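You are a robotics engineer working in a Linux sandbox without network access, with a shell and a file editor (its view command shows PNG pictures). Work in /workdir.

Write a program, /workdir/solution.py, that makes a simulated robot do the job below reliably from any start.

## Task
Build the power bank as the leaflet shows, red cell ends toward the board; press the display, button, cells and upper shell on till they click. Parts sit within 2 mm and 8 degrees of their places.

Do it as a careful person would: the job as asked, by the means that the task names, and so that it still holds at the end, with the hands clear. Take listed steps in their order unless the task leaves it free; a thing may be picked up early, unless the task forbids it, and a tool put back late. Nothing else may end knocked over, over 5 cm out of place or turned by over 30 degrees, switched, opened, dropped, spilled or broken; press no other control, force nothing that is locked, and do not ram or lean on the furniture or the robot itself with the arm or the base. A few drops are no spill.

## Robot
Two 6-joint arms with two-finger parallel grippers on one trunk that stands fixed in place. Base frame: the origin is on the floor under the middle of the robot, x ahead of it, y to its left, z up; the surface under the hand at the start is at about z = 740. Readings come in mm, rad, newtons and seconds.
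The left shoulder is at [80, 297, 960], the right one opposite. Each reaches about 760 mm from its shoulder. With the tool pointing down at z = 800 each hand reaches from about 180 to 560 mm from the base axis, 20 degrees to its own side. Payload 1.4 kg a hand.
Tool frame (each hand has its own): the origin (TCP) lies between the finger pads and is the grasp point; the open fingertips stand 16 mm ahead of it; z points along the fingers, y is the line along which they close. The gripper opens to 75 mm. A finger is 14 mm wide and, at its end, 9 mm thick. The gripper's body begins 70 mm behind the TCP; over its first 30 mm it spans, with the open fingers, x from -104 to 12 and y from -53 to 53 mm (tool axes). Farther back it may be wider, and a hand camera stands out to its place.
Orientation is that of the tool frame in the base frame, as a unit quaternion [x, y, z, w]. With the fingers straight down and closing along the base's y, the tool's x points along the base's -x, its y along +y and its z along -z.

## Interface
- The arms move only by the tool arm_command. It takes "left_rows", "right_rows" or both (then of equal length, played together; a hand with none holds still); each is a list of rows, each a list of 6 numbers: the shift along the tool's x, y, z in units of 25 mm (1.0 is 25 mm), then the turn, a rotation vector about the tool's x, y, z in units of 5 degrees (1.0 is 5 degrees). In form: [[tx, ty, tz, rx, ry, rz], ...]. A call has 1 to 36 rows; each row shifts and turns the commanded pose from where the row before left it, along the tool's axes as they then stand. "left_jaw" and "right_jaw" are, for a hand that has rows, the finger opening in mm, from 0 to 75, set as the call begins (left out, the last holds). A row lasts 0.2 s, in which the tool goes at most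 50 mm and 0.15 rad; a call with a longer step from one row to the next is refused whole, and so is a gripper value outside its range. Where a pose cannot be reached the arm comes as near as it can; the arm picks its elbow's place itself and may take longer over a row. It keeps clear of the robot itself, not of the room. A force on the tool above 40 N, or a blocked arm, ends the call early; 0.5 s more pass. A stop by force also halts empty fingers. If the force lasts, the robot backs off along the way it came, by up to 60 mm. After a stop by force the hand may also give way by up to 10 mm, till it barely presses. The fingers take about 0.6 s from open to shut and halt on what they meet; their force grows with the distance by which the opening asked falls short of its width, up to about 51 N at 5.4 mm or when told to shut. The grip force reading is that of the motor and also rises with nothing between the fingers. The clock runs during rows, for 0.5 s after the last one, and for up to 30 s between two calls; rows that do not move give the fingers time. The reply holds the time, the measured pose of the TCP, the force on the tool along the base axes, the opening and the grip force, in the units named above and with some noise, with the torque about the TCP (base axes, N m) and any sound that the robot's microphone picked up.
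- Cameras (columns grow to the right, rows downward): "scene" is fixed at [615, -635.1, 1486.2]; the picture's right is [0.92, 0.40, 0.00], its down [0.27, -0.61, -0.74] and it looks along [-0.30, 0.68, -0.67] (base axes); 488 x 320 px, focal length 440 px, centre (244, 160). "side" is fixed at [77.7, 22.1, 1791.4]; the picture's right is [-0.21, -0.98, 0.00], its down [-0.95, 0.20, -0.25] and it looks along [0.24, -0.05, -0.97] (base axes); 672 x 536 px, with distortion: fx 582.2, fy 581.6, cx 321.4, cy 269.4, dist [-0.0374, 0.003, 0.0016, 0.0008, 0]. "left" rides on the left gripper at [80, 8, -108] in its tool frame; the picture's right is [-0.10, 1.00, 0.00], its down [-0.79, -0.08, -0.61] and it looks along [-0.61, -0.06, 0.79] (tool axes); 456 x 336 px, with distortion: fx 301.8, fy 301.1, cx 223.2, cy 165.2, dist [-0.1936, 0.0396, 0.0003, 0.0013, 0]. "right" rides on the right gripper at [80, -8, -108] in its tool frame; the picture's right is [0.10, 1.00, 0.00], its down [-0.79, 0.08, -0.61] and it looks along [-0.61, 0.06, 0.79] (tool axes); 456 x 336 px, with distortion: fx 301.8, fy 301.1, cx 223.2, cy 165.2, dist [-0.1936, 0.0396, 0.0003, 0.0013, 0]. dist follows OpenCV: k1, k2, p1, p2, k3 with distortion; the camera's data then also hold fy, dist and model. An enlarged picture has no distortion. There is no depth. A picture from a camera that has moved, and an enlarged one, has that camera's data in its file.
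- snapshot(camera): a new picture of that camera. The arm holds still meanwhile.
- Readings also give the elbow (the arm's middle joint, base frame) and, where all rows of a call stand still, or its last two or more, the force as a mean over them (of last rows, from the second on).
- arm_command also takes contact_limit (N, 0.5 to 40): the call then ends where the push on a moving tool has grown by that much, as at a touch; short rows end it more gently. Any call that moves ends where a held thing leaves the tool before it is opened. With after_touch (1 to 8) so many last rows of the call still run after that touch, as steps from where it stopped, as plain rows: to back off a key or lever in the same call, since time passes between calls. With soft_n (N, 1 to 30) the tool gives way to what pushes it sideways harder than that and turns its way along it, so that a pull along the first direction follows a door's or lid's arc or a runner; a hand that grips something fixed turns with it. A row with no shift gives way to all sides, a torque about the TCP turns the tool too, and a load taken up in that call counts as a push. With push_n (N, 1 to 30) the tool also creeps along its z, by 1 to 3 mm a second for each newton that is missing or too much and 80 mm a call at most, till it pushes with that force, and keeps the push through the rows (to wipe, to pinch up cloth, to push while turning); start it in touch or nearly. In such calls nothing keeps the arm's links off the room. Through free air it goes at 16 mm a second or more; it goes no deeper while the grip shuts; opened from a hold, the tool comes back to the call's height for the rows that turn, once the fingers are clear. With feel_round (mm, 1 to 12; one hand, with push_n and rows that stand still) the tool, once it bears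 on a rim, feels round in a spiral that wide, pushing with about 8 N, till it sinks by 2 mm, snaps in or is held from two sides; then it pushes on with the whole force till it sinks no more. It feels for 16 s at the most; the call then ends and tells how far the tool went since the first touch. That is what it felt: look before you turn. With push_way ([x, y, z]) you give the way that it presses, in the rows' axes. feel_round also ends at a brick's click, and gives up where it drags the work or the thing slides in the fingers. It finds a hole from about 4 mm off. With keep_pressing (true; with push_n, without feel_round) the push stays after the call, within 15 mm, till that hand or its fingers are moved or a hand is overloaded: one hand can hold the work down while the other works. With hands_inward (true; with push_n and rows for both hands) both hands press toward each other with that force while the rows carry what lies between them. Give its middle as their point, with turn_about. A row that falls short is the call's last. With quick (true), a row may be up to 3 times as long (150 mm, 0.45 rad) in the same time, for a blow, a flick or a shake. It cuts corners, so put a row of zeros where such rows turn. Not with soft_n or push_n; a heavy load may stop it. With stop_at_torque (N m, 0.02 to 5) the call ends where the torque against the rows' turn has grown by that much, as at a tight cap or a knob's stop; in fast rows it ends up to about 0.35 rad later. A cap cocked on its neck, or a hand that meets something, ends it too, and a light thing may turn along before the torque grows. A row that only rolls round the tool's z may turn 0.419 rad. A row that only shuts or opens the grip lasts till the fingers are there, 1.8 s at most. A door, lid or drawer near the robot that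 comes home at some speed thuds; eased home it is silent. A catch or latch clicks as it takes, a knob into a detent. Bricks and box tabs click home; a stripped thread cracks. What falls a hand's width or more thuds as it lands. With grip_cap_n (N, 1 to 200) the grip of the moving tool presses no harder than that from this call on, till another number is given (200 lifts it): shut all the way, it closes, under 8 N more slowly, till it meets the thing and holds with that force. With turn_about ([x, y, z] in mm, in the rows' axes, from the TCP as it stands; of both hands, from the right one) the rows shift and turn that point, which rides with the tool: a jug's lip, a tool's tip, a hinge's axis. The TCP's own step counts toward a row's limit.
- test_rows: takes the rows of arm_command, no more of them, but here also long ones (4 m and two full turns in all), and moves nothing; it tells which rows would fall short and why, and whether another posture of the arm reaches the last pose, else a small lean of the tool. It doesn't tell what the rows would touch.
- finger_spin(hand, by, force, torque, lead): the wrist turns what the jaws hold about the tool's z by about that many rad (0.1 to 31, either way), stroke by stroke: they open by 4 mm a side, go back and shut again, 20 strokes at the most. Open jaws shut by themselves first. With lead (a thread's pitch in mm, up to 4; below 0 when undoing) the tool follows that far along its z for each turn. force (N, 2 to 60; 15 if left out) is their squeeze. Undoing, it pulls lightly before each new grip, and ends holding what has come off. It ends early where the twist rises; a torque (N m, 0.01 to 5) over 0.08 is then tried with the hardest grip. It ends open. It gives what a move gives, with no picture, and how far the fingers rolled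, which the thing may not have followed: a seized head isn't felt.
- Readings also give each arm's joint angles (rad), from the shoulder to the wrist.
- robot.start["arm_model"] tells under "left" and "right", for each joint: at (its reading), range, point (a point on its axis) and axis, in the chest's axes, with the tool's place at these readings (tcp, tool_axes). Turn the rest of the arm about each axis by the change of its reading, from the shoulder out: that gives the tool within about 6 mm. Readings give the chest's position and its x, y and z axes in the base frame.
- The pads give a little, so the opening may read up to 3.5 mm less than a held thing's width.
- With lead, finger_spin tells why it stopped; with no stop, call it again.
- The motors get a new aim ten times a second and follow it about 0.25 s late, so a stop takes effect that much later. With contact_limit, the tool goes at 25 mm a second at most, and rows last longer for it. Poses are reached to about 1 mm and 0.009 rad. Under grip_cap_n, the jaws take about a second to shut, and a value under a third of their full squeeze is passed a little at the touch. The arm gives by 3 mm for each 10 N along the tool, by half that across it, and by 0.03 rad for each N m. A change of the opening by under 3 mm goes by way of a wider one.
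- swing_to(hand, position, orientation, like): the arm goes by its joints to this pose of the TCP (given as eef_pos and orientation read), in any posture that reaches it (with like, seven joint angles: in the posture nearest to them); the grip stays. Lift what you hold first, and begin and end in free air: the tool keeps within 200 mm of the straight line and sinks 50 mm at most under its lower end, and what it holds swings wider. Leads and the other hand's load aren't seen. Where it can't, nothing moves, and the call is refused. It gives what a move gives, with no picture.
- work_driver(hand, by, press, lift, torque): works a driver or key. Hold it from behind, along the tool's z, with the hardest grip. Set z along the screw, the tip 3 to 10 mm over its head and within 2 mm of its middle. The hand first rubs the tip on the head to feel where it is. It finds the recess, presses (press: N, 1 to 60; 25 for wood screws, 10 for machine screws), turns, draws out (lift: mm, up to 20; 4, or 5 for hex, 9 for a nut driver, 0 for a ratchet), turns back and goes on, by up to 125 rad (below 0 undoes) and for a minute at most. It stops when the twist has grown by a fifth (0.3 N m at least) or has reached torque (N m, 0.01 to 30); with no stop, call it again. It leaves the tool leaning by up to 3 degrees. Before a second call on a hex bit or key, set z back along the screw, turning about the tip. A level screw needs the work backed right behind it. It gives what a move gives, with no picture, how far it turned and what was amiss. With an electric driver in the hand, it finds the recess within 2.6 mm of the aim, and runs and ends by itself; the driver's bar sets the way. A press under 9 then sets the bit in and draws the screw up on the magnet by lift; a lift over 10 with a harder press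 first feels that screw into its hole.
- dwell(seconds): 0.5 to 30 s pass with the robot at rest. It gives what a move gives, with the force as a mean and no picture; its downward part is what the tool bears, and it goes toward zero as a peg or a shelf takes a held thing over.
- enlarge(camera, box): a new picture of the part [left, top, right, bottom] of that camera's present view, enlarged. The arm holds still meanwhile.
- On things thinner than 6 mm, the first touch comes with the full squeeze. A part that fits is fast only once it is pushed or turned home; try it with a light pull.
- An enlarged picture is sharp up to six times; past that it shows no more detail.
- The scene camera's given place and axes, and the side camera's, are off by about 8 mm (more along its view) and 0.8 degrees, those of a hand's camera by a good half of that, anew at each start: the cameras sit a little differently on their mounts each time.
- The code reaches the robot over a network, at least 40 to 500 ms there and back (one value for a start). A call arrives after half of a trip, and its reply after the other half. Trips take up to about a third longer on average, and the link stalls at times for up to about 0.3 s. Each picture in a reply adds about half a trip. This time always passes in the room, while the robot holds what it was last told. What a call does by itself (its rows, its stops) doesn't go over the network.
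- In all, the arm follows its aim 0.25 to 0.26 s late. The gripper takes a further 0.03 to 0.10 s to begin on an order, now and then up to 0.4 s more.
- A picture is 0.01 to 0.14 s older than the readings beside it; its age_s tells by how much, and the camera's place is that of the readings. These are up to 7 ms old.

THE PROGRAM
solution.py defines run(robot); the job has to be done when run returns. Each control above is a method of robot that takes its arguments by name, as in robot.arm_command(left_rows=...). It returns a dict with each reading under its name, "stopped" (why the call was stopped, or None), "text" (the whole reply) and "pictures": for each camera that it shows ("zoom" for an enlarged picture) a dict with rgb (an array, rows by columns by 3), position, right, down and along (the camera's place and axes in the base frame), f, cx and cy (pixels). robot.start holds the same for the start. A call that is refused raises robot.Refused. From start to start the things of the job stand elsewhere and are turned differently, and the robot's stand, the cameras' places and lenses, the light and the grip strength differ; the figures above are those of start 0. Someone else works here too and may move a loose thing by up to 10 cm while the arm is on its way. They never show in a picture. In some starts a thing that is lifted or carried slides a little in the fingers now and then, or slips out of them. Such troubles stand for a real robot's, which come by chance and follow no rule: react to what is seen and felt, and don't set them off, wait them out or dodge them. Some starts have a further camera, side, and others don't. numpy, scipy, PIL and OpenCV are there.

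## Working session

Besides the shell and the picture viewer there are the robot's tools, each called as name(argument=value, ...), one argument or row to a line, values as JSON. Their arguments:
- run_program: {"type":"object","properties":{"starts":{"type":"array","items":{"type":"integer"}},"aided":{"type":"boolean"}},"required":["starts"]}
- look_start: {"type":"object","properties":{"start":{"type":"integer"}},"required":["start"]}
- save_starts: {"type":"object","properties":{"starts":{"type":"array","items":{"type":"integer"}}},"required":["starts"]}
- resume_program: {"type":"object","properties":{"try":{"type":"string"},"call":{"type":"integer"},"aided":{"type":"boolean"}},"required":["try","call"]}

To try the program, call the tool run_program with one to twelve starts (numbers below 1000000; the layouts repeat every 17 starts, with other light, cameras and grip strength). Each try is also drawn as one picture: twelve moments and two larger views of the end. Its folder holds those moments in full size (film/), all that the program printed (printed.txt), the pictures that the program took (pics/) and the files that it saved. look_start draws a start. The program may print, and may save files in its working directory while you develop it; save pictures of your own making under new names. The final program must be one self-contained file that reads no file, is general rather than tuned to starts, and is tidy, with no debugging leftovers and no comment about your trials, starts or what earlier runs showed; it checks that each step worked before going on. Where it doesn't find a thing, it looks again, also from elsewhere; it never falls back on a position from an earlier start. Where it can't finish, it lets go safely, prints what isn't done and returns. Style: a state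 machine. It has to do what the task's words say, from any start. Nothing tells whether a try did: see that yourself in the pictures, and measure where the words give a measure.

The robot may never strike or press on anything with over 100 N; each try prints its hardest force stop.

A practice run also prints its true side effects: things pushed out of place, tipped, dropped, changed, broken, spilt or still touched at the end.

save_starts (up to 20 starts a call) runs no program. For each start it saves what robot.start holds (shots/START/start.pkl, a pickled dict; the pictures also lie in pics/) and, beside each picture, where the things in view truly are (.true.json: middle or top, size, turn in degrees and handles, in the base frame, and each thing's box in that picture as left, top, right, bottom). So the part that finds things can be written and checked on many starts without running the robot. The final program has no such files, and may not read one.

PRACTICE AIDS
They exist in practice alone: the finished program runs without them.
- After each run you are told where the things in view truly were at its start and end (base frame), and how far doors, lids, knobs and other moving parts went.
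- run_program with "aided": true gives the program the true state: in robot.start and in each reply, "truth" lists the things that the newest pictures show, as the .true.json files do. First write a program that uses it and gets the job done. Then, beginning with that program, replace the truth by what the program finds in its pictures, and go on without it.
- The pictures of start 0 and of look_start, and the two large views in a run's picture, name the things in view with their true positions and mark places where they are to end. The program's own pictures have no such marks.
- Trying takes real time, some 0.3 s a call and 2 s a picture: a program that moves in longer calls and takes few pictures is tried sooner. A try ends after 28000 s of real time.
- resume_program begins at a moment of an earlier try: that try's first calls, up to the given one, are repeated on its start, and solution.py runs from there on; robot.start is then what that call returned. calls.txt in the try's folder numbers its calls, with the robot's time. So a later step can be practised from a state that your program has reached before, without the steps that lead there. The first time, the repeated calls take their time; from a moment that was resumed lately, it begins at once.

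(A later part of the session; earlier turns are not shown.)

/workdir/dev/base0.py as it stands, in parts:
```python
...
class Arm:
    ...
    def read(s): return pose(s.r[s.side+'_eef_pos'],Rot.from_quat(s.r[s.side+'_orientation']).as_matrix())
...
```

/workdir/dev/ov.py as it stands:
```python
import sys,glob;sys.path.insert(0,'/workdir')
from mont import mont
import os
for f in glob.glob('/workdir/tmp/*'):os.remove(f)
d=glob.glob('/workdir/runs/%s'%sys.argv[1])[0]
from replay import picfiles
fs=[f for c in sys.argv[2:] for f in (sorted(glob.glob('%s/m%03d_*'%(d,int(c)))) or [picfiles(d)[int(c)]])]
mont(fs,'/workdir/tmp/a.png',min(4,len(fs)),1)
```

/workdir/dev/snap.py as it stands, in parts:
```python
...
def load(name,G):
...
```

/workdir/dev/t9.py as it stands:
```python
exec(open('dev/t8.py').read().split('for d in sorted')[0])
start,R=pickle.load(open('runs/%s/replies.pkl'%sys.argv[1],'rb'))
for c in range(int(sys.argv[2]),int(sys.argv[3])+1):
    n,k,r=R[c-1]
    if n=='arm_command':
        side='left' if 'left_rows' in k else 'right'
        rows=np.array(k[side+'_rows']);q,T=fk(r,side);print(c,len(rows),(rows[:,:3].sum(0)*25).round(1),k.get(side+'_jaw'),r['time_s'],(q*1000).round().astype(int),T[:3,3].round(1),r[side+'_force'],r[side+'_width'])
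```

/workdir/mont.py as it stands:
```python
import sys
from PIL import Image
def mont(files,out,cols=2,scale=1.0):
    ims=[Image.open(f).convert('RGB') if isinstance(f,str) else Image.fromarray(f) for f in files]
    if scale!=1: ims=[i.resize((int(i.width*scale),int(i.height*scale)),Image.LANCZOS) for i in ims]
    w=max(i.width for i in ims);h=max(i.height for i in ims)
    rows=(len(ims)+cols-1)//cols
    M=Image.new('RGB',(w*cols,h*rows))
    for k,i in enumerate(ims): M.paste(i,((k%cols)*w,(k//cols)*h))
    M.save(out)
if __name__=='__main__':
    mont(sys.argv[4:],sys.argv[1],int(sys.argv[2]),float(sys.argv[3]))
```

```bash
cd /workdir; python3 dev/t9.py 023_start68 166 186 | cut -c1-170; python3 dev/t9.py 023_start68 373 381 | cut -c1-170; grep THING runs/023_start68/notes.txt; cat runs/023_start68/printed.txt | tail -5; ls runs/023_start68/film
```

```text
167 28 [-16.4  -0.6  20.6] None 330.5 [-110  771 2044  766 -503  869] [ 297.7 -216.   764.5] [-1.4, -0.8, 1.0] 39.5
168 9 [-6.8  0.2  9.1] None 333.1 [-113  785 2028  782 -503  873] [ 298.8 -216.7  763.8] [2.9, -1.0, 8.4] 39.5
169 1 [0. 0. 0.] 52.5 335.6 [-110  782 2028  789 -505  873] [ 298.1 -215.7  765.4] [5.4, -2.5, -3.7] 52.9
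170 10 [ 14.2   0.1 -19.7] None 338.4 [-106  740 2035  805 -505  876] [ 300.4 -214.9  775.8] [4.9, -2.2, -2.8] 52.9
171 1 [0. 0. 0.] 75.0 339.7 [-108  740 2035  805 -505  876] [ 300.6 -215.4  775.8] [2.2, -0.3, -1.2] 74.9
174 23 [ 25.8  -3.4 -33.8] 52.0 358.4 [ 447  735 1663 1210   56  -94] [ 300.3 -199.8  821.7] [-3.4, -2.7, 1.1] 51.8
177 23 [-17.8  -2.   14.4] 75.0 378.6 [ -93  714 1979  925 -499  813] [ 301.4 -214.4  796.8] [2.3, 1.0, 1.0] 74.4
179 28 [-21.1  -0.9  26.1] None 392.8 [ -99  798 1986  826 -508  822] [ 301.9 -214.4  767.7] [-2.0, 0.2, 1.5] 74.3
181 28 [ 1.5 -6.5  1. ] None 399.9 [ -99  792 2009  820 -501  826] [ 295.1 -214.6  767.1] [-2.6, 0.4, 3.9] 74.3
183 1 [0. 0. 0.] 50.0 401.9 [-103  792 2009  820 -501  826] [ 295.5 -215.5  767.1] [-0.5, 0.3, 1.3] 50.8
184 8 [-5.1  0.2  6.5] None 404.4 [-103  796 2007  820 -501  833] [ 295.7 -215.4  766.3] [0.1, 0.4, 6.7] 50.3
185 7 [-4.5  0.1  6. ] None 406.6 [-103  806 1995  829 -501  843] [ 297.2 -215.2  765.5] [1.4, -0.4, 10.7] 50.3
186 1 [0. 0. 0.] 59.3 409.1 [-103  805 1993  838 -501  836] [ 296.4 -215.3  766.8] [-2.3, 1.0, 2.8] 59.7
374 28 [-17.1  -0.7  20. ] None 1007.5 [-169  698 2131  459 -646 1412] [ 367.4 -215.7  769.9] [1.2, -0.3, -2.4] 39.7
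375 10 [-8.3  0.1 10.8] None 1010.3 [-171  726 2124  440 -646 1417] [ 368.5 -216.4  762.4] [-0.8, 0.2, 5.3] 39.7
376 7 [-3.7 -0.1  4.9] None 1012.6 [-171  731 2117  445 -646 1424] [ 369.7 -216.6  761.9] [1.2, -1.6, 9.3] 39.7
377 1 [0. 0. 0.] 52.7 1015.1 [-168  730 2119  447 -648 1421] [ 368.4 -215.3  762.3] [2.0, -1.7, 1.7] 52.4
378 10 [ 14.6   0.8 -19. ] None 1017.9 [-171  698 2119  473 -648 1417] [ 370.1 -216.5  771.9] [1.6, -0.4, -0.9] 52.4
379 1 [0. 0. 0.] 75.0 1020.0 [-169  698 2117  478 -648 1414] [ 369.6 -215.8  772.2] [2.8, -1.4, -6.2] 74.6
Not done, as the contact bar did not go in. Still to be fitted: contact bar, board, display, button, cell, cell, cell, cell, upper shell.
00_0s.png
01_48s.png
02_82s.png
03_142s.png
04_212s.png
05_353s.png
06_494s.png
07_738s.png
08_868s.png
09_1077s.png
10_1261s.png
11_1522s.png
```

```bash
cd /workdir/dev; cat > t20.py <<'E'
import pickle,sys,numpy as np,glob,re
rows=[]
for d in sorted(glob.glob('/workdir/runs/0[12]*')):
    try: log=pickle.load(open(d+'/log.pkl','rb'));notes=open(d+'/notes.txt').read().split('\n');R=pickle.load(open(d+'/replies.pkl','rb'))[1]
    except Exception: continue
    for l in notes:
        if ' at grip' in l:
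            c=int(l.split()[0]);n=[float(x) for x in re.findall(r'-?\d+\.\d+',l)]
            e=[e for e in log if e['call']<=c and 'hand' in e]
            if not e: continue
            e=e[-1];H=e['hand'];s=e['side']
            lean=np.degrees(np.arctan2(-H[2,0],-H[2,2]))
            if lean<-10 or lean>40:
                z0=[r[2][s+'_eef_pos'][2] for r in R[:e['call']] if r[0]=='arm_command'][-1];r=R[c-1][2]
                rows.append((lean,np.degrees(np.arcsin(H[2,1])),H[2,:3]@n[:3],H[2,3]+r[s+'_eef_pos'][2]-z0-740,r[s+'_force'][2],e['kind'][:5],d[-11:],c))
for r in sorted(rows): print('lean %.0f side %.0f short %.1f z %.1f F %.1f %s %s %d'%r)
E
python3 t20.py
```

```text
lean -38 side 0 short 7.5 z 23.9 F 4.3 butto 023_start69 381
lean -38 side -0 short -0.8 z 30.1 F -3.6 conta 023_start68 505
lean -38 side -0 short 8.8 z 27.4 F 10.7 conta 023_start68 185
lean -38 side 0 short 11.0 z 28.5 F 6.6 conta 023_start68 298
lean -38 side 1 short 10.3 z 27.6 F 7.5 conta 023_start68 197
lean -31 side 5 short 5.3 z 25.7 F 4.5 conta 023_start68 210
lean -30 side 0 short 1.8 z 19.9 F 10.5 cell 021_start59 580
lean -30 side 0 short -0.4 z 20.8 F 0.5 upper 019_start11 631
lean -30 side 0 short 4.2 z 24.3 F 3.4 upper 019_start11 617
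lean -30 side -0 short 2.0 z 20.8 F 8.5 cell /018_start2 735
lean -30 side -0 short 8.8 z 27.4 F 4.2 butto /018_start2 307
lean -30 side 0 short 7.5 z 28.0 F 9.5 cell 023_start71 499
lean -30 side -0 short 0.9 z 17.2 F 3.5 butto 021_start59 336
lean -30 side 0 short 3.0 z 21.7 F 3.6 conta 023_start68 453
lean -30 side 0 short 7.0 z 25.5 F 3.3 butto /018_start2 295
lean -30 side 0 short 7.2 z 25.1 F 3.8 upper 019_start11 601
lean -30 side 0 short 4.0 z 21.7 F 7.3 board 023_start81 184
lean -30 side -0 short 1.9 z 20.1 F 5.2 board 023_start71 163
lean -29 side -1 short 3.6 z 22.1 F 7.2 board 023_start81 210
lean -28 side -1 short 3.8 z 21.2 F 7.3 board 023_start81 196
lean -28 side -1 short 0.8 z 19.3 F 5.9 board 023_start81 231
lean -24 side 3 short 0.3 z 22.3 F 1.6 board 019_start11 227
lean -15 side 1 short 0.3 z 21.8 F 0.0 cell 023_start71 512
lean -15 side 0 short -0.3 z 22.3 F 1.1 torch 019_start16 100
lean -15 side -0 short -0.0 z 22.8 F -1.3 torch 021_start67 63
lean -15 side -0 short -0.8 z 19.4 F 3.0 butto /019_start0 294
lean -15 side 0 short 0.2 z 18.5 F 0.6 board 021_start64 222
lean -15 side -0 short 0.7 z 23.4 F 0.6 cell 023_start81 542
lean -15 side 0 short -1.5 z 16.3 F 0.3 butto 021_start53 333
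lean -15 side -0 short -1.3 z 20.7 F -0.8 cell 023_start72 454
lean -14 side -0 short 0.7 z 20.3 F 5.9 board 021_start64 237
lean -14 side 0 short 0.7 z 18.4 F 0.5 butto /018_start2 319
lean -13 side 15 short 0.4 z 32.7 F 2.5 conta 021_start55 214
lean 42 side 4 short 0.7 z 17.4 F 1.3 conta 023_start68 132
lean 42 side -0 short 6.1 z 23.3 F 3.8 cell 023_start75 626
lean 42 side 4 short 0.3 z 19.5 F 0.9 conta /019_start0 115
lean 43 side 0 short 0.2 z 15.4 F 0.6 butto 021_start59 279
lean 44 side -0 short 3.6 z 22.8 F 4.1 conta 023_start68 286
lean 44 side -1 short 3.3 z 19.9 F 5.4 conta 023_start68 313
lean 44 side -0 short 0.8 z 20.3 F 2.1 cell 016_start14 380
lean 44 side -0 short 0.2 z 18.9 F 0.4 board 019_start16 206
lean 44 side 1 short -1.1 z 29.5 F -0.1 conta /019_start0 141
lean 45 side -0 short 0.2 z 18.7 F 0.8 conta 019_start16 158
lean 45 side 0 short 0.6 z 16.1 F -0.9 conta 021_start67 121
lean 45 side 1 short -0.1 z 20.4 F -1.1 cell 021_start57 574
lean 45 side -0 short 0.6 z 16.8 F 0.7 displ /019_start4 217
lean 45 side 0 short 0.5 z 18.1 F -1.6 butto 021_start59 307
lean 45 side -0 short 0.6 z 18.7 F 1.7 board 021_start67 198
lean 45 side 0 short 0.4 z 16.5 F 6.5 conta 023_start68 366
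lean 45 side -0 short 0.5 z 16.0 F 4.9 conta 023_start68 259
lean 45 side 0 short -0.4 z 16.9 F 1.7 displ 023_start72 294
lean 45 side -0 short 0.5 z 18.0 F 2.2 conta 023_start68 406
lean 45 side -0 short 0.6 z 18.7 F -1.6 butto 023_start69 324
lean 45 side 0 short -0.3 z 15.5 F 1.1 displ 021_start55 303
lean 45 side -0 short 0.3 z 17.3 F 1.6 conta 023_start68 482
lean 45 side -0 short 0.7 z 17.9 F 1.1 conta 023_start68 159
lean 45 side 0 short 0.4 z 18.1 F -1.2 conta 021_start67 145
lean 45 side -0 short -1.6 z 19.9 F 0.6 cell 021_start63 439
lean 45 side 1 short 1.5 z 19.1 F 0.9 conta 019_start11 164
lean 45 side 0 short 0.1 z 18.4 F 0.5 cell /019_start4 366
lean 45 side 0 short -0.3 z 16.0 F 1.5 upper 021_start63 524
lean 45 side -0 short 0.6 z 20.0 F 2.9 board 023_start83 228
lean 45 side 0 short 10.1 z 27.6 F 2.1 cell 023_start75 607
lean 45 side -1 short 0.7 z 20.6 F 1.1 board 021_start66 260
lean 45 side -0 short 2.5 z 18.0 F 5.2 butto 023_start69 352
lean 45 side -0 short -0.1 z 21.4 F 0.7 displ /019_start5 287
lean 51 side 0 short -0.0 z 18.4 F -0.3 conta 023_start83 157
lean 51 side 0 short 4.3 z 20.7 F -1.5 conta 021_start66 127
lean 52 side 0 short 1.6 z 16.0 F 3.0 butto 023_start69 395
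lean 52 side 0 short -0.0 z 20.2 F -1.3 torch 021_start57 99
lean 52 side -0 short -1.5 z 16.3 F 3.4 conta 021_start66 189
lean 52 side -0 short 0.0 z 19.9 F -0.7 cell 021_start57 645
lean 53 side 1 short 0.8 z 18.7 F 1.3 conta 021_start57 190
```

```bash
cd /workdir/dev; python3 ov.py 023_start68 409 412 420 428 433 449 456 459 468 471 && grep -n "bar" -A8 params.py | head -60; cat kinds_dev.py; python3 -c "
import json;print(json.load(open('P.json')))"
```

```text
38:def m_bar(p):
39-    return [rounded(BLACK,both(p['a']),both(p['b']),(0,p['h']),p['r'],top=p['t'],bottom=p['t'])]+[box(METAL,both(p['pa']),(s*p['y0'],s*p['y1']),(p['z0'],p['z1'])) for s in(-1,1)]
40-def m_display(p):
41-    return [rounded(BLACK,both(p['a']),both(p['b']),(0,p['h']),p['r'],top=p['t'],bottom=p['t2']),box(BLUE,both(p['sa']),both(p['sb']),(p['h']-1,p['h']+p['up']))]
42-def m_button(p):
43-    return [lathe(RED,[(0,p['r']-p['cb']),(p['cb'],p['r']),(p['h']-p['c'],p['r']),(p['h'],p['r']-p['c'])])]
44-def m_cell(p):
45-    r,c=p['r'],p['c']
46-    return [lathe(PURPLE,[(-p['l'],r-c),(-p['l']+c,r),(p['band'],r)],axis=0),lathe(RED,[(p['band'],r),(p['l1']-c,r),(p['l1'],r-c)],axis=0),
--
64:'bar':dict(a=2.4,b=20.5,h=16,r=.4,t=.3,pa=2.55,y0=4.5,y1=17.5,z0=2,z1=16.1),
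65-'display':dict(a=5.5,b=11,h=14,r=.7,t=.4,t2=.4,sa=4.3,sb=9.8,up=.1),
66-'button':dict(r=4.5,h=15,c=.9,cb=.5),
67-'cell':dict(r=9.1,c=.6,l=32.5,l1=32.3,band=20.5,m0=7,m1=6.5),
68-'board':dict(a=13.5,b=20,t=1.6,u0=0,u1=13.5,uy=7,uz=8,hx=-7.5,hy=-7.5,ha=2.2,hb=8,hz=5.5,hc=.6,hr=1,sx=-7.5,sy=13,sa=3.3,sz=4,sr=1.8,sr2=1,st=8,sc=1.2,ox=8,oy=15,oa=2.3),
69-'upper':dict(L=94,W=24.5,h=16,cr=4,t=.6,b=.3,r=5.8,ox=69.3,oy=13,wx=69.3,wy=-7.5,wa=4.6,wb=10)}
70:MK=dict(lower=m_lower,torch=m_torch,bar=m_bar,display=m_display,button=m_button,cell=m_cell,board=m_board,upper=m_upper)
71:NAMES={'white lower shell':'lower','black contact bar':'bar','yellow torch module':'torch','green charger board':'board','blue charge display':'display','red button cap':'button','purple cell':'cell','grey upper shell':'upper'}
72-def m_fingers(p,w):
73-    S=[]
74-    def fx(z): return p['f0']+(p['f1']-p['f0'])*(16-z)/78
75-    def bx(z): return p['b0']+(p['b1']-p['b0'])*(16-z)/66
76-    for s in(-1,1):
77-        def sec(z,y0,y1,inset=0,grow=0): return [(x,s*(w/2+y),z) for x,y in[(fx(z)+grow,y0),(fx(z)-inset+grow,y1),(bx(z)-grow,y0),(bx(z)+2-grow,y1)]]
78-        S.append((FINGER,np.array(sec(p['zp'],0,p['tp'])+sec(p['zq'],0,p['tp']+1)+sec(p['zk'],p['rq'],p['tp']+2))))
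79-        S.append((FINGER,np.array(sec(16,p['n0'],p['n1'],.3)+sec(p['zn'],p['tp']-.1,p['t0'],.6)+sec(p['zk'],p['tp']+1,p['tk'],.6))))
def _solids(n): return MK[n](P[n])
LOWER_SOLIDS, TORCH_SOLIDS, BAR_SOLIDS, BOARD_SOLIDS = map(_solids, ('lower', 'torch', 'bar', 'board'))
DISPLAY_SOLIDS, BUTTON_SOLIDS, CELL_SOLIDS, UPPER_SOLIDS = map(_solids, ('display', 'button', 'cell', 'upper'))
def finger_solids(width): return m_fingers(P['fingers'], width)
{'lower': {'L': 94.0, 'W': 24.354, 'rim': 7.267, 'cr': 3.721, 'rt': 0.3, 'rb': 0.8, 'floor': 2.543, 'wi': 20.481, 'li': 90.4, 'wo': 22.369, 'lo': 91.914, 'lip': 11.544, 'wr0': 21.199, 'wr1': 22.016, 'lr0': 90.994, 'lr1': 91.562, 'rise': 1.5, 'notch': 7.795, 'ra': -79.4, 'rb_': 61.0, 'rw': 1.2, 'rib': 15.08, 'slot': -9.4, 'sw': 3.0, 'cw': 1.0, 'mid': 12.0, 'my': 11.084, 'm0': -69.124, 'p0': -23.127, 'pitch': 71.782, 'mw': 1.446, 'ml': 5.456, 'pw': 1.647, 'pl': 5.942}, 'torch': {'a': 4.478, 'b': 13.985, 'h': 17.076, 'r': 0.759, 't': 0.458, 'wx': -0.529, 'wy': 7.068, 'wz': 3.418}, 'bar': {'a': 2.5, 'b': 20.48, 'h': 16.05, 'r': 0.3, 't': 0.02, 'pa': 2.53, 'y0': 5.166, 'y1': 17.31, 'z0': 2.916, 'z1': 16.08}, 'display': {'a': 5.486, 'b': 10.94, 'h': 14.11, 'r': 0.762, 't': 0.036, 't2': 0.006, 'sa': 4.628, 'sb': 9.504, 'up': 0.116}, 'button': {'r': 4.44, 'h': 15.054, 'c': 0.54, 'cb': 0.062}, 'cell': {'r': 9.228, 'c': 0.756, 'l': 32.495, 'l1': 32.259, 'band': 21.087, 'm0': 6.162, 'm1': 7.119}, 'board': {'a': 13.574, 'b': 19.935, 't': 1.378, 'u0': 0.08, 'u1': 13.598, 'uy': 6.955, 'uz': 8.172, 'hx': -7.222, 'hy': -6.939, 'ha': 2.546, 'hb': 8.001, 'hz': 5.245, 'hc': 0.722, 'hr': 1.057, 'sx': -7.172, 'sy': 13.015, 'sa': 3.474, 'sz': 3.988, 'sr': 1.958, 'sr2': 1.151, 'st': 8.163, 'sc': 1.598, 'ox': 8.0, 'oy': 15.0, 'oa': 2.3}, 'upper': {'L':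 94.0, 'W': 24.096, 'h': 16.076, 'cr': 3.622, 't': -0.078, 'b': 0.237, 'r': 5.8, 'ox': 69.3, 'oy': 13.0, 'wx': 69.3, 'wy': -7.5, 'wa': 4.6, 'wb': 10.0}, 'fingers': {'f0': 6.5, 'f1': 7.518, 'b0': -4.46, 'b1': -64.324, 'zp': 15.809, 'tp': 0.92, 'n0': 1.637, 'n1': 2.622, 'zn': 15.148, 't0': 3.187, 'zk': -11.569, 'tk': 7.736, 'zq': 2.255, 'rq': 0.827}}
```

View /workdir/tmp/a.png

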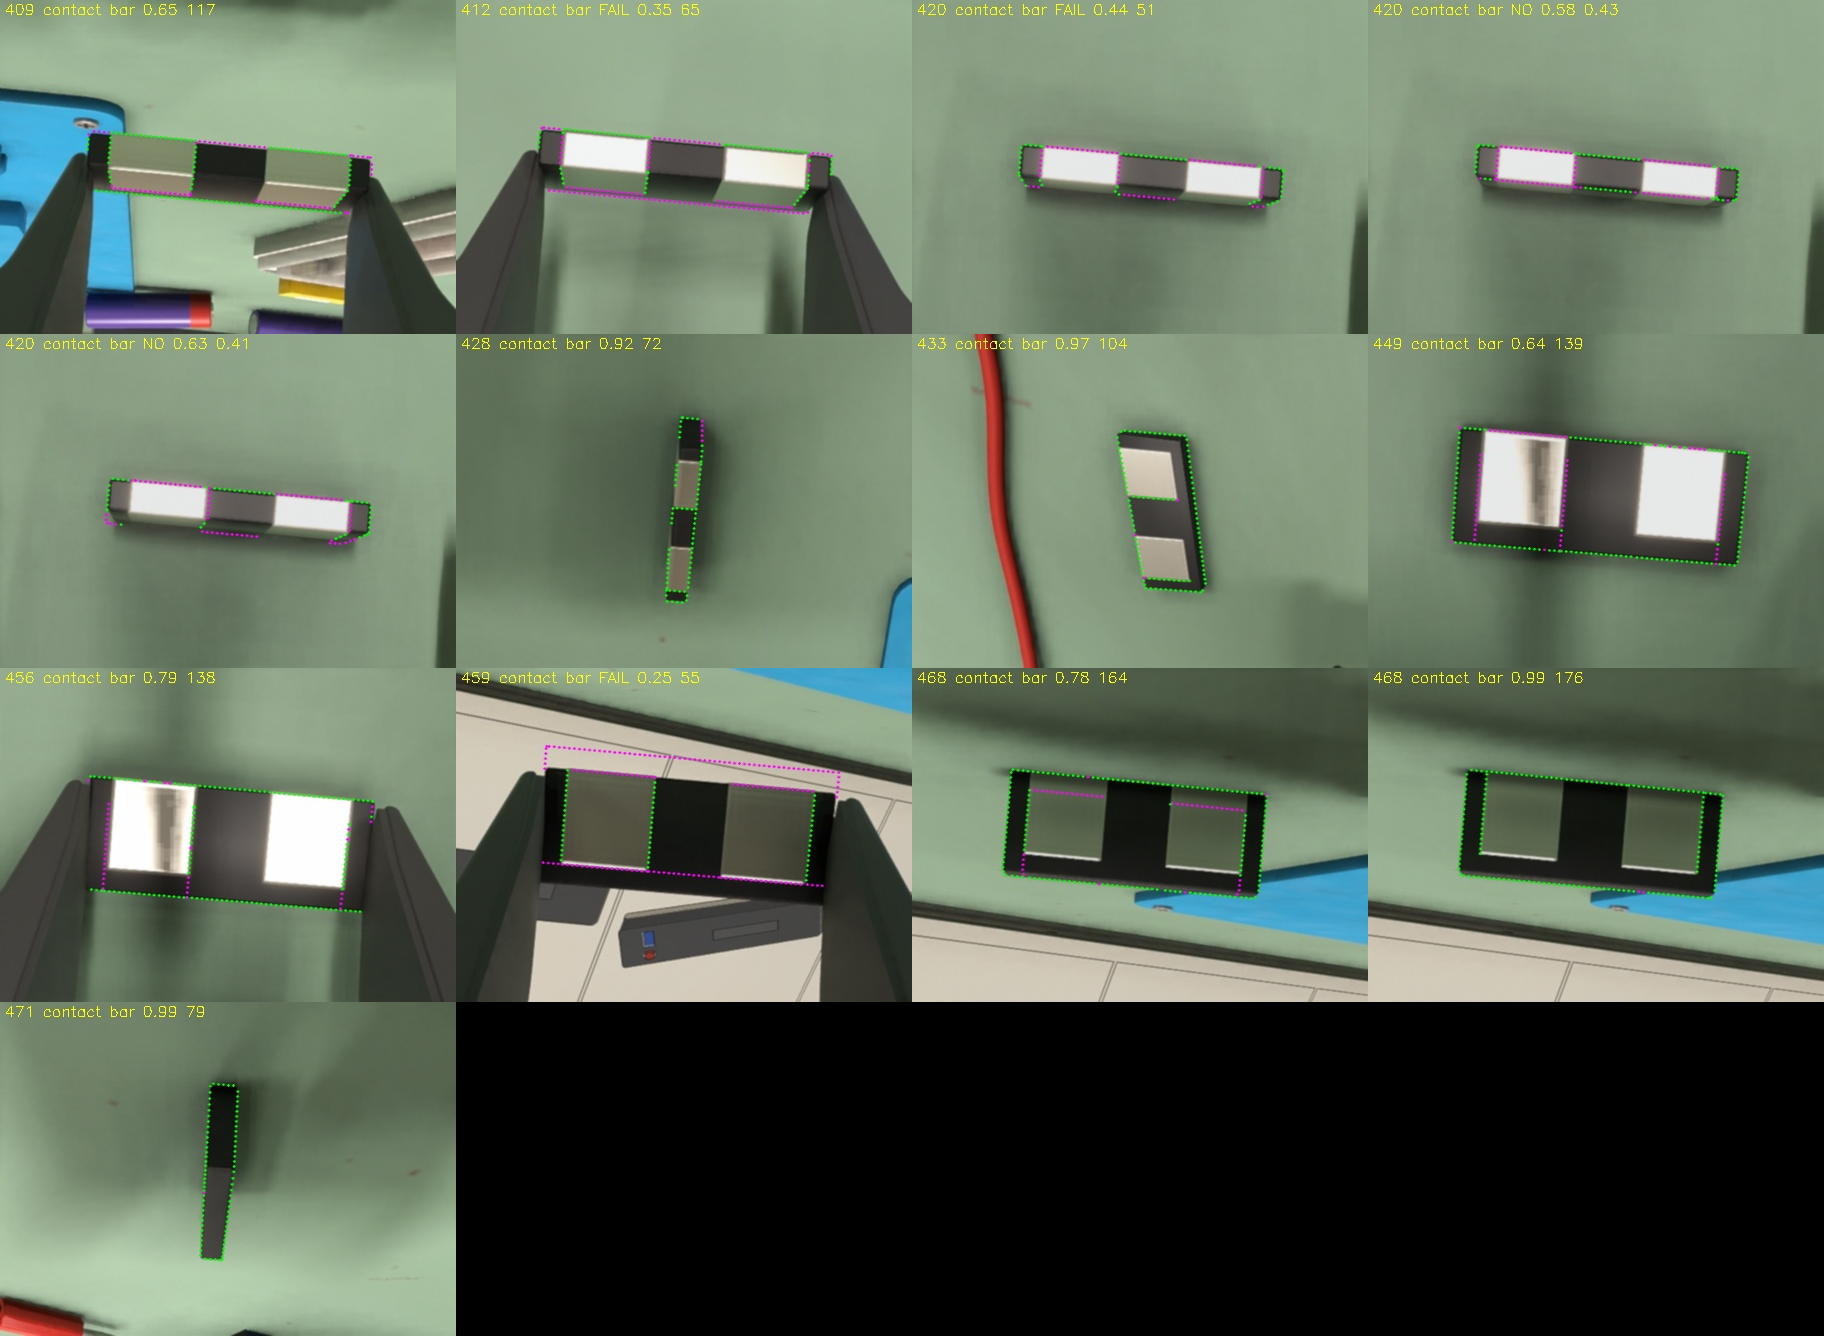

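```bash
cd /workdir; cat src/25_palette.py src/30_vision.py
```

```text
# For each colour, the blobs of tones in which it shows: share, middle, and the lower triangle of its spread's root.
# Tones are relative to that of the lit bench. Glossy colours mirror the bench and the mat.
PALETTE = {
    BENCH: [(0.62, (-0.23, -0.01, -0.01), (0.224, 0.003, 0.020, 0.006, 0.004, 0.022)),
            (0.38, (-0.66, -0.01, -0.03), (0.256, -0.003, 0.021, 0.005, 0.005, 0.032))],
    MAT: [(0.67, (0.01, -0.71, 0.39), (0.208, -0.011, 0.062, -0.004, -0.001, 0.022)),
          (0.33, (-0.49, -0.65, 0.41), (0.247, -0.006, 0.083, 0.007, -0.013, 0.037))],
    WHITE: [(0.50, (-0.01, 0.18, 0.10), (0.250, -0.001, 0.020, 0.014, -0.001, 0.025)),
            (0.40, (-0.46, 0.19, 0.07), (0.322, -0.003, 0.021, 0.011, -0.004, 0.027)),
            (0.09, (-0.38, 0.03, 0.00), (0.212, 0.017, 0.083, -0.015, -0.092, 0.074))],
    BLACK: [(0.54, (-1.27, 0.17, 0.11), (0.301, -0.001, 0.024, 0.013, -0.004, 0.030)),
            (0.28, (-1.43, 0.05, 0.03), (0.319, 0.008, 0.050, -0.002, 0.020, 0.033)),
            (0.19, (-1.62, -0.05, 0.20), (0.293, -0.035, 0.117, 0.018, -0.055, 0.042))],
    GREY: [(0.75, (-0.66, 0.15, 0.16), (0.248, 0.000, 0.018, 0.005, -0.002, 0.021)),
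           (0.25, (-1.17, 0.14, 0.11), (0.232, 0.001, 0.039, 0.005, 0.006, 0.028))],
    METAL: [(0.34, (-0.23, 0.19, 0.08), (0.344, -0.004, 0.026, 0.015, -0.009, 0.034)),
            (0.28, (-0.45, 0.02, -0.05), (0.255, 0.001, 0.032, 0.005, 0.013, 0.025)),
            (0.19, (-0.25, -0.51, 0.33), (0.198, -0.006, 0.080, 0.001, -0.010, 0.020)),
            (0.19, (-0.40, 0.04, 0.12), (0.261, 0.016, 0.127, 0.016, -0.066, 0.080))],
    YELLOW: [(0.65, (0.02, 0.33, -1.11), (0.282, -0.013, 0.037, 0.016, -0.098, 0.237)),
             (0.35, (-0.55, 0.26, -0.83), (0.301, 0.017, 0.069, -0.085, -0.184, 0.168))],
    RED: [(0.47, (-0.29, 1.11, 0.05), (0.330, 0.030, 0.164, 0.018, -0.013, 0.046)),
          (0.39, (-0.02, 1.40, 0.00), (0.233, 0.017, 0.061, 0.007, -0.011, 0.034)),
          (0.14, (-0.45, 1.19, 0.25), (0.324, 0.117, 0.120, -0.042, -0.031, 0.040))],
    PURPLE: [(0.48, (-0.22, 0.44, 0.88), (0.217, 0.003, 0.029, 0.004, 0.017, 0.033)),
             (0.32, (-0.62, 0.38, 0.74), (0.398, -0.001, 0.051, 0.016, 0.073, 0.053)),
             (0.20, (-0.56, 0.25, 0.64), (0.261, 0.014, 0.090, 0.027, -0.015, 0.230))],
    BLUE: [(0.52, (-0.14, -0.51, 0.81), (0.311, 0.011, 0.036, -0.002, -0.011, 0.024)),
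           (0.48, (0.02, -0.41, 0.76), (0.264, -0.032, 0.069, 0.005, -0.026, 0.025))],
    GREEN: [(0.55, (-0.78, -0.33, -0.19), (0.349, 0.059, 0.183, 0.038, 0.084, 0.033)),
            (0.45, (-0.56, -0.77, -0.36), (0.236, -0.013, 0.117, -0.002, 0.031, 0.025))],
    FINGER: [(0.74, (-1.20, 0.13, 0.08), (0.222, -0.005, 0.036, 0.008, 0.003, 0.037)),
             (0.26, (-1.10, 0.01, 0.18), (0.208, -0.002, 0.082, 0.012, -0.043, 0.044))],
}


# ---------------------------------------------------------------------------
# Pictures: colours, edges and the fitting of shapes
# ---------------------------------------------------------------------------

TONE_LOW, TONE_HIGH, TONE_STEPS = np.array([-3.0, -1.8, -2.4]), np.array([0.7, 1.8, 1.8]), np.array([25, 181, 211])


def tones(rgb):
    """Brightness and two colour ratios, all as logarithms."""
    logs = np.log(rgb + np.float32(10))
    return np.stack([np.log(rgb.max(-1) + np.float32(10)),
                     logs[..., 0] - logs[..., 1], logs[..., 2] - logs[..., 1]], -1)


def colour_table():
    """For each step of tone, how likely it is to be each colour."""
    grid = np.stack(np.meshgrid(*map(np.linspace, TONE_LOW, TONE_HIGH, TONE_STEPS), indexing="ij"), -1).reshape(-1, 3)
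    table = np.zeros((len(COLOURS), len(grid)), np.float32)
    for colour, blobs in PALETTE.items():
        for share, middle, triangle in blobs:
            root = np.zeros((3, 3))
            root[np.tril_indices(3)] = triangle
            far = (((grid - middle) @ np.linalg.inv(root).T) ** 2).sum(1)
            table[colour] += share / np.linalg.det(root) * (1 + far / 5) ** -4
    table **= 0.7
    table /= table.sum(0) + 0.2
    table[BACKGROUND] = table[BENCH] + table[MAT]
    return table


SUITS = colour_table()
USUAL_BENCH_TONE = (5.15, -0.18, -0.16)


def bench_tone(rgb):
    """The tone of the lit bench in a picture, or None where too little of it shows."""
    tone = tones(rgb[::2, ::2].astype(np.float32)).reshape(-1, 3)
    tone = tone[(np.abs(tone[:, 1] + 0.19) < 0.13) & (np.abs(tone[:, 2] + 0.16) < 0.12) & (tone[:, 0] > 4.3)]
    if len(tone) < 1500:
        return None
    lit = tone[tone[:, 0] >= np.median(tone[:, 0])]
    return np.median(lit, 0)


class Picture:
    """An undistorted picture. `eye` is the camera's pose in the frame in which shapes are placed."""

    def __init__(self, data, balance, eye=np.eye(4)):
        self.f, self.centre = data["f"], np.array([data["cx"], data["cy"]])
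        self.rgb = cv2.GaussianBlur(np.asarray(data["rgb"], np.float32), (0, 0), 0.6)
        self.size = np.array(self.rgb.shape[1::-1])
        self.eye = eye
        self.tone = tones(self.rgb) - np.float32(balance)
        steps = np.rint((self.tone - TONE_LOW) / (TONE_HIGH - TONE_LOW) * (TONE_STEPS - 1)).astype(np.int32)
        self.index = np.ravel_multi_index(tuple(np.moveaxis(steps, -1, 0)), TONE_STEPS, mode="clip").astype(np.int32)

    def project(self, points):
        local = apply(inv(self.eye), points)
        return self.centre + self.f * local[..., :2] / np.maximum(local[..., 2:], 1.0)

    def rays(self, pixels):
        pixels = np.atleast_2d(pixels)
        return np.c_[(pixels - self.centre) / self.f, np.ones(len(pixels))] @ self.eye[:3, :3].T

    def onto_plane(self, pixels, height):
        rays = self.rays(pixels)
        return self.eye[:3, 3] + rays * ((height - self.eye[2, 3]) / rays[:, 2:])

    def scale(self, point):
        """Pixels to the mm at a point."""
        return self.f / max(apply(inv(self.eye), point)[2], 20)

    def holds(self, pixels, margin=0):
        return ((pixels >= margin) & (pixels <= self.size - 1 - margin)).all(-1)

    def suits(self, colour, pixels=None):
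        if pixels is None:
            return SUITS[colour][self.index]
        u, v = np.moveaxis(np.clip(np.rint(pixels), 0, self.size - 1).astype(int), -1, 0)
        return SUITS[colour, self.index[v, u]]

    def render(self, scene, pixels):
        """Depth, colour, shape and solid seen at these pixels, for a scene of (shape, pose) pairs."""
        rays = self.rays(pixels)
        depth, colour = np.full(len(rays), np.inf), np.full(len(rays), BACKGROUND)
        owner, solid = np.full(len(rays), -1), np.full(len(rays), -1)
        for number, (shape, T) in enumerate(scene):
            far, which = shape.cast(apply(inv(T), self.eye[:3, 3]), rays @ T[:3, :3])
            nearer = far < depth
            depth[nearer], colour[nearer] = far[nearer], shape.colour[which[nearer]]
            owner[nearer], solid[nearer] = number, which[nearer]
        return depth, colour, owner, solid

    def covered(self, scene, margin):
        """The pixels that a scene covers, with so many more about them."""
        pixels = np.stack(np.meshgrid(*(np.arange(0.5, n, 2) for n in self.size)), -1)
        owner = self.render(scene, pixels.reshape(-1, 2))[2].reshape(pixels.shape[:2])
        return cv2.resize(cv2.dilate(np.uint8(owner >= 0), np.ones((margin | 1,) * 2)), tuple(self.size)) > 0


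@dataclass
class Outline:
    """Points on a shape's visible colour edges in one picture."""
    points: np.ndarray      # in the shape's frame
    pixels: np.ndarray
    normals: np.ndarray     # in the picture, from the inner colour to the outer
    inner: np.ndarray
    outer: np.ndarray
    edges: np.ndarray
    places: np.ndarray


def find_outline(picture, shape, T, others=(), spacing=5.0, most=500):
    edges = shape.outline(apply(inv(T), picture.eye[:3, 3]))
    ends = shape.points[edges[:, :2]]
    ahead = apply(inv(picture.eye) @ T, ends)[..., 2].min(1) > 20
    edges, ends = edges[ahead], ends[ahead]
    tips = picture.project(apply(T, ends))
    along = tips[:, 1] - tips[:, 0]
    lengths = np.linalg.norm(along, axis=1) + 1e-9
    total = np.r_[0, np.cumsum(lengths)]
    marks = np.arange(spacing / 2, total[-1], spacing)
    which = np.searchsorted(total, marks) - 1
    places = (marks - total[which]) / lengths[which]
    points = ends[which, 0] + places[:, None] * (ends[which, 1] - ends[which, 0])
    pixels = picture.project(apply(T, points))
    keep = np.flatnonzero(picture.holds(pixels, 3))
    keep = keep[::max(1, len(keep) // (3 * most))]
    which, places, points, pixels = which[keep], places[keep], points[keep], pixels[keep]
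    normals = (along / lengths[:, None])[which][:, ::-1] * (1, -1)
    sides = np.vstack([pixels + step * normals for step in (-0.6, 0.6, -2, 2)])
    depth, colour, owner, solid = (a.reshape(4, -1) for a in picture.render([(shape, T), *others], sides))
    own_depth = apply(inv(picture.eye) @ T, points)[:, 2]
    own = (owner == 0) & (solid == edges[which, 4])
    flip = own[1].astype(int)
    rows = np.arange(len(points))
    inner, outer = colour[flip, rows], colour[1 - flip, rows]
    keep = ((own[0] != own[1]) & (inner != outer) & (inner < HOLE) & (outer < HOLE) & (colour[:2] == colour[2:]).all(0)
            & (depth[1 - flip, rows] > own_depth - 1.5 * own_depth / picture.f - 1.0))
    normals = normals * (1 - 2 * flip)[:, None]
    return Outline(*(a[keep] for a in (points, pixels, normals, inner, outer, edges[which, :2], places)))


def find_edges(picture, outline, reach):
    """Seeks each outline point's edge along its normal: the offsets in pixels and how clear they are, 0 to 1."""
    side = 4
    steps = np.arange(-reach - side, reach + side + 1)
    line = (outline.pixels[:, None] + steps[:, None] * outline.normals[:, None]).astype(np.float32)
    across = (outline.normals[:, None, ::-1] * (1, -1)).astype(np.float32)
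    rgb = sum(cv2.remap(picture.rgb, line + k * across, None, cv2.INTER_LINEAR, borderMode=cv2.BORDER_REPLICATE)
              for k in (-1.5, 0, 1.5)) / 3
    inner, outer = picture.suits(outline.inner[:, None], line), picture.suits(outline.outer[:, None], line)
    n = len(steps)

    def mean(values, offsets):
        return sum(values[:, side + k:n - side + k] for k in offsets) / len(offsets)

    share = 1 / (inner + outer + 0.01)
    before, after = mean(inner * share, (-4, -3, -2)), mean(outer * share, (2, 3, 4))
    slope = np.linalg.norm(rgb[:, 2:] - rgb[:, :-2], axis=2)[:, side - 2:n - side]
    left, middle, right = slope[:, :-2], slope[:, 1:-1], slope[:, 2:]
    contrast = middle / (middle + 4 + 0.05 * mean(rgb.max(2), (0,)))
    clarity = before * after * contrast * (middle >= left) * (middle >= right)
    best = (clarity * (1 - 0.35 * (steps[side:-side] / reach) ** 2)).argmax(1)
    rows = np.arange(len(best))
    left, middle, right = left[rows, best], middle[rows, best], right[rows, best]
    return best - reach + 0.5 * (right - left) / np.maximum(2 * middle - left - right, 1e-3), clarity[rows, best]


def edge_slopes(picture, T, outline):
    """How each outline point moves along its normal, in pixels, with a twist of the shape."""
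    to_camera = inv(picture.eye) @ T
    local = apply(to_camera, outline.points)
    lean = -(outline.normals * local[:, :2]).sum(1) / local[:, 2]
    push = (np.c_[outline.normals, lean] * (picture.f / local[:, 2:])) @ to_camera[:3, :3]
    return np.c_[push, np.cross(outline.points, push)], picture.f / local[:, 2]


@dataclass
class Fit:
    """A shape's pose, with the cost of a twist t away from it: t @ information @ t / 2 - pull @ t."""
    T: np.ndarray
    support: float = 0.0    # the share of the expected outline that was found
    count: int = 0          # outline points found
    information: np.ndarray = None
    pull: np.ndarray = None


def fit_shape(picture, shape, T, prior, spread, others=(), reaches=(10, 6, 3, 2)):
    """Moves a shape from T till its outline lies on the picture's edges, as far as `spread` about `prior` allows."""
    stiffness = np.linalg.inv(spread + 1e-10 * np.eye(6))
    for reach in reaches:
        outline = find_outline(picture, shape, T, others)
        if len(outline.points) < 6:
            return Fit(T)
        offsets, clarity = find_edges(picture, outline, reach)
        slopes, scale = edge_slopes(picture, T, outline)
        noise = np.hypot(0.45, 0.06 * scale)
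        weight = np.clip(clarity / 0.4, 0, 1) ** 2 / (3 * noise) ** 2
        stray, step = twist(inv(prior) @ T), np.zeros(6)
        for width in np.geomspace(max(reach, 2), max(reach / 3, 1), 5):
            robust = weight / (1 + ((offsets - slopes @ step) / (width * noise / 0.6)) ** 2) ** 2
            information = slopes.T @ (slopes * robust[:, None])
            step = np.linalg.solve(information + stiffness, slopes.T @ (robust * offsets) - stiffness @ stray)
        T = T @ untwist(step)
    left = offsets - slopes @ step
    good = (np.abs(left) < 2.2 * noise) & (clarity > 0.15)
    middle = outline.points.mean(0)
    sight = middle - apply(inv(T), picture.eye[:3, 3])
    lever = np.vstack([np.cross(middle, np.eye(3)).T, np.eye(3)])
    flaw = 0.004 ** 2 * lever @ lever.T
    flaw[:3, :3] += 0.08 ** 2 * np.eye(3) + 0.005 ** 2 * np.outer(sight, sight)
    damping = np.linalg.inv(np.eye(6) + information @ flaw)
    return Fit(T, float(good.mean()), int(good.sum()), damping @ information, damping @ slopes.T @ (robust * left))


def slide_shape(picture, shape, T, others=(), reach=40):
    """A shape's pose, moved across the picture to where its outline best parts its colours."""
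    outline = find_outline(picture, shape, T, others, most=80)
    if len(outline.points) < 8:
        return T
    keep = slice(None, None, max(1, len(outline.points) // 120))
    pixels, normals, inner, outer = (a[keep] for a in (outline.pixels, outline.normals, outline.inner, outline.outer))
    best = np.zeros(2)
    for stride in (max(reach / 10, 1.5), 1.0):
        steps = np.arange(-reach, reach + 0.1, stride)
        shifts = best + np.stack(np.meshgrid(steps, steps), -1).reshape(-1, 2)
        scores = 0
        for way, wanted, unwanted in ((-1, inner, outer), (1, outer, inner)):
            probes = pixels + way * (1.5 + stride * 0.7) * normals + shifts[:, None]
            yes, no = picture.suits(wanted, probes), picture.suits(unwanted, probes)
            scores = scores + (picture.holds(probes) * (yes - no) / (yes + no + 0.02)).mean(1) / 2
        best, reach = shifts[(scores - 1e-4 * np.abs(shifts).sum(1)).argmax()], math.ceil(stride)
    middle = apply(T, outline.points.mean(0))
    before, after = picture.rays(picture.project(middle) + np.array([(0, 0), best]))
    eye = picture.eye[:3, 3]
    return shift(*eye) @ pose(rotation=rotation_onto(before, after)) @ shift(*-eye) @ T
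```

```bash
cd /workdir; cat dev/t17.py; cat dev/replay.py; cat dev/lib.py | head -30; cat src/20_shapes.py | sed -n 1,96p | grep -n "def \|class "
```

```text
"""shell recognition on survey pictures of recorded runs"""
exec(open('/workdir/dev/lib.py').read())
from replay import picfiles
from PIL import Image
exec(open('/workdir/dev/map.py').read().split("if __name__")[0].split('\n',1)[1])
kind={'l':LOWER,'u':UPPER}[sys.argv[1]];rng=np.random.default_rng(0);res=[];bad=[]
for d in sorted(glob.glob('runs/0[12][0189]_start*'))[::int(sys.argv[2]) if len(sys.argv)>2 else 1]:
    if not os.path.exists(d+'/replies.pkl'): continue
    n=int(d.split('start')[1])%17;t=[t for t in truths(n) if kind.name in t['name']][0]
    T=pose([*t['centre'][:2],740],rot(Z*t['yaw']*DEG))
    start,R=pickle.load(open(d+'/replies.pkl','rb'));fs=picfiles(d)
    first=min([int(l.split()[0]) for l in open(d+'/notes.txt') if 'THING' in l]+[120]);bal={}
    for c in sorted(fs):
        if c>first: break
        name,k,r=R[c-1];p=dict(r['pictures']['zoom'],rgb=np.array(Image.open(fs[c]).convert('RGB')));side=k['camera']
        if bal.get(side) is None: bal[side]=bench_tone(p['rgb'])
        if p['f']>420 or bal[side] is None: continue
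        pic=Picture(p,bal[side],campose(p));hand=pic.eye@inv(camera_mount(1 if side=='left' else -1))
        others=[(GRIPPER_BODY,hand)]+[(s,hand@shift(y=g*37.5)) for s,g in zip(FINGER_SHAPES,(1,-1))]
        axis=apply(T,np.outer(np.linspace(-90,90,19),X)+8*Z);px=pic.project(axis);vis=pic.holds(px)&(pic.render(others,px)[2]<0)
        if vis.mean()<0.4: continue
        if p['f']>260 and vis.mean()<.6: continue
        point=axis[vis].mean(0)-8*Z;t0=time.time()
        m=recognise(pic,kind,kind.shape,point,others);D=inv(T)@m.fit.T
        right=abs(heading(D[:3,0]))<.3 and np.linalg.norm(D[:2,3])<50
        res.append((right,m.sure(),m.likeness,m.fit.support,m.in_view,time.time()-t0))
        if not right or not m.sure() and m.in_view>.7: bad.append((not m.sure(),right,-m.likeness,len(bad),draw(pic,[(kind.shape,m.fit.T)],1,others,'%s %d %s L%.2f S%.2f V%.2f'%(d[9:],c,'ok' if right else 'WRONG',m.likeness,m.fit.support,m.in_view))))
r=np.array(res,float);ok=r[:,0]>0
print(len(r),'right',ok.sum(),'sure&right',(r[ok,1]>0).sum(),'sure&wrong',(r[~ok,1]>0).sum(),'t',r[:,5].mean())
print('right L',np.percentile(r[ok,2],[0,5,20,50]).round(2),'S',np.percentile(r[ok,3],[0,5,20,50]).round(2))
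print('wrong',r[~ok,2:5].round(2).tolist()[:30])
if bad: mont([b[-1] for b in sorted(bad)[:16]],'tmp/a.png',4,.9)
"""replay(folder): runs that folder's solution.py (or given source) on its recorded replies; returns its globals."""
import pickle,os,sys,glob,numpy as np
from PIL import Image
def picfiles(folder):
    start,R=pickle.load(open(folder+'/replies.pkl','rb'));fs=sorted((f for f in glob.glob(folder+'/pics/*.png') if not os.path.basename(f).startswith('000')),key=lambda f:int(os.path.basename(f).split('_')[0]))
    return dict(zip([n for n,x in enumerate(R,1) if x[0] in('enlarge','snapshot')],fs))
TMP='/tmp/replay%d'%os.getpid()
class Done(BaseException): pass
class Replay:
    class Refused(Exception): pass
    def __init__(s,folder,upto=None):
        s.folder=os.path.abspath(folder);s.start,s.replies=pickle.load(open(folder+'/replies.pkl','rb'));s.n=0;s.files=picfiles(s.folder);s.upto=upto or len(s.replies)
    def __getattr__(s,name):
        def call(**k):
            if s.n>=s.upto: raise Done()
            was,args,r=s.replies[s.n];s.n+=1
            if was=='refused': raise s.Refused(r)
            if was!=name: print('diverged at',s.n,was,name);raise Done()
            r=dict(r,pictures={c:dict(p,rgb=np.array(Image.open(s.files[s.n]).convert('RGB'))) for c,p in r['pictures'].items()})
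            return r
        return call
def replay(folder,upto=None,source=None):
    robot=Replay(folder,upto);src=source or open(folder+'/solution.py').read();here=os.getcwd();os.makedirs(TMP,exist_ok=True);os.chdir(TMP)
    open(TMP+'/src.py','w').write(src);G={'__name__':'builtins'};exec(compile(src,TMP+'/src.py','exec'),G)
    try: G['run'](robot)
    except Done: pass
    finally: os.chdir(here)
    return G
import pickle,sys,time,glob,os,json
from PIL import Image
sys.path.insert(0,'/workdir')
from mont import mont
from scipy.optimize import least_squares
sys.path.insert(0,'/workdir/dev');import build
open('/tmp/lib_src.py','w').write(build.source());exec(compile(build.source(),'/tmp/lib_src.py','exec'))
exec(open('/workdir/dev/params.py').read())
np.set_printoptions(precision=2,suppress=True,linewidth=170)
def campose(p):
    U,_,V=np.linalg.svd(np.c_[p['right'],p['down'],p['along']]);return pose(p['position'],U@V)
def truth_pose(t):
    n=NAMES[t['name']];T=pose(t['centre'],rot(Z*t['yaw']*DEG))
    return T if n=='cell' else T@shift(z=-t['size'][2]/2)
def draw(pic,items,scale=1,others=(),text=''):
    im=cv2.resize(np.clip(pic.rgb,0,255).astype('u1'),None,fx=scale,fy=scale,interpolation=cv2.INTER_CUBIC)
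    for k,(shape,T) in enumerate(items):
        o=find_outline(pic,shape,T,[x for j,x in enumerate(items) if j!=k]+list(others))
        if not len(o.points): continue
        off,cl=find_edges(pic,o,3)
        for p,a,c in zip(o.pixels,off,cl):
            cv2.circle(im,tuple(int(round(v*16)) for v in (p+.5)*scale-.5),14,(0,255,0) if abs(a)<1.3 and c>.15 else (255,0,255),-1,cv2.LINE_AA,4)
    cv2.putText(im,text,(4,14),0,0.5,(255,255,0),1)
    return im
def mount(sg):
    p=np.array([80,8*sg,-108.]);al=unit(np.array([0,0,-4.])-p);r=unit(np.cross(Z,-al)*1.0);r=r*np.sign(r[1]);return pose(p,np.c_[r,np.cross(al,r),al])
if os.path.exists('/workdir/dev/P.json'):
    for _k,_v in json.load(open('/workdir/dev/P.json')).items(): P[_k].update({a:b for a,b in _v.items() if a in P[_k]})
def saveP(): json.dump({k:{a:round(float(b),3) for a,b in v.items()} for k,v in P.items()},open('/workdir/dev/P.json','w'))
def loadpic(f):
11:def box(colour, x, y, z):
15:def rounded(colour, x, y, z, radius, top=0.0, bottom=0.0):
27:def lathe(colour, profile, centre=(0, 0), axis=2, sides=28):
34:def roofed(colour, x, y, z, ridge_x, ridge_y, rise):
39:def both(half):
43:class Shape:
46:    def __init__(self, solids):
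70:    def cast(self, eye, rays):
72:        def crossing(low, high, inverse):
91:    def outline(self, eye):
```

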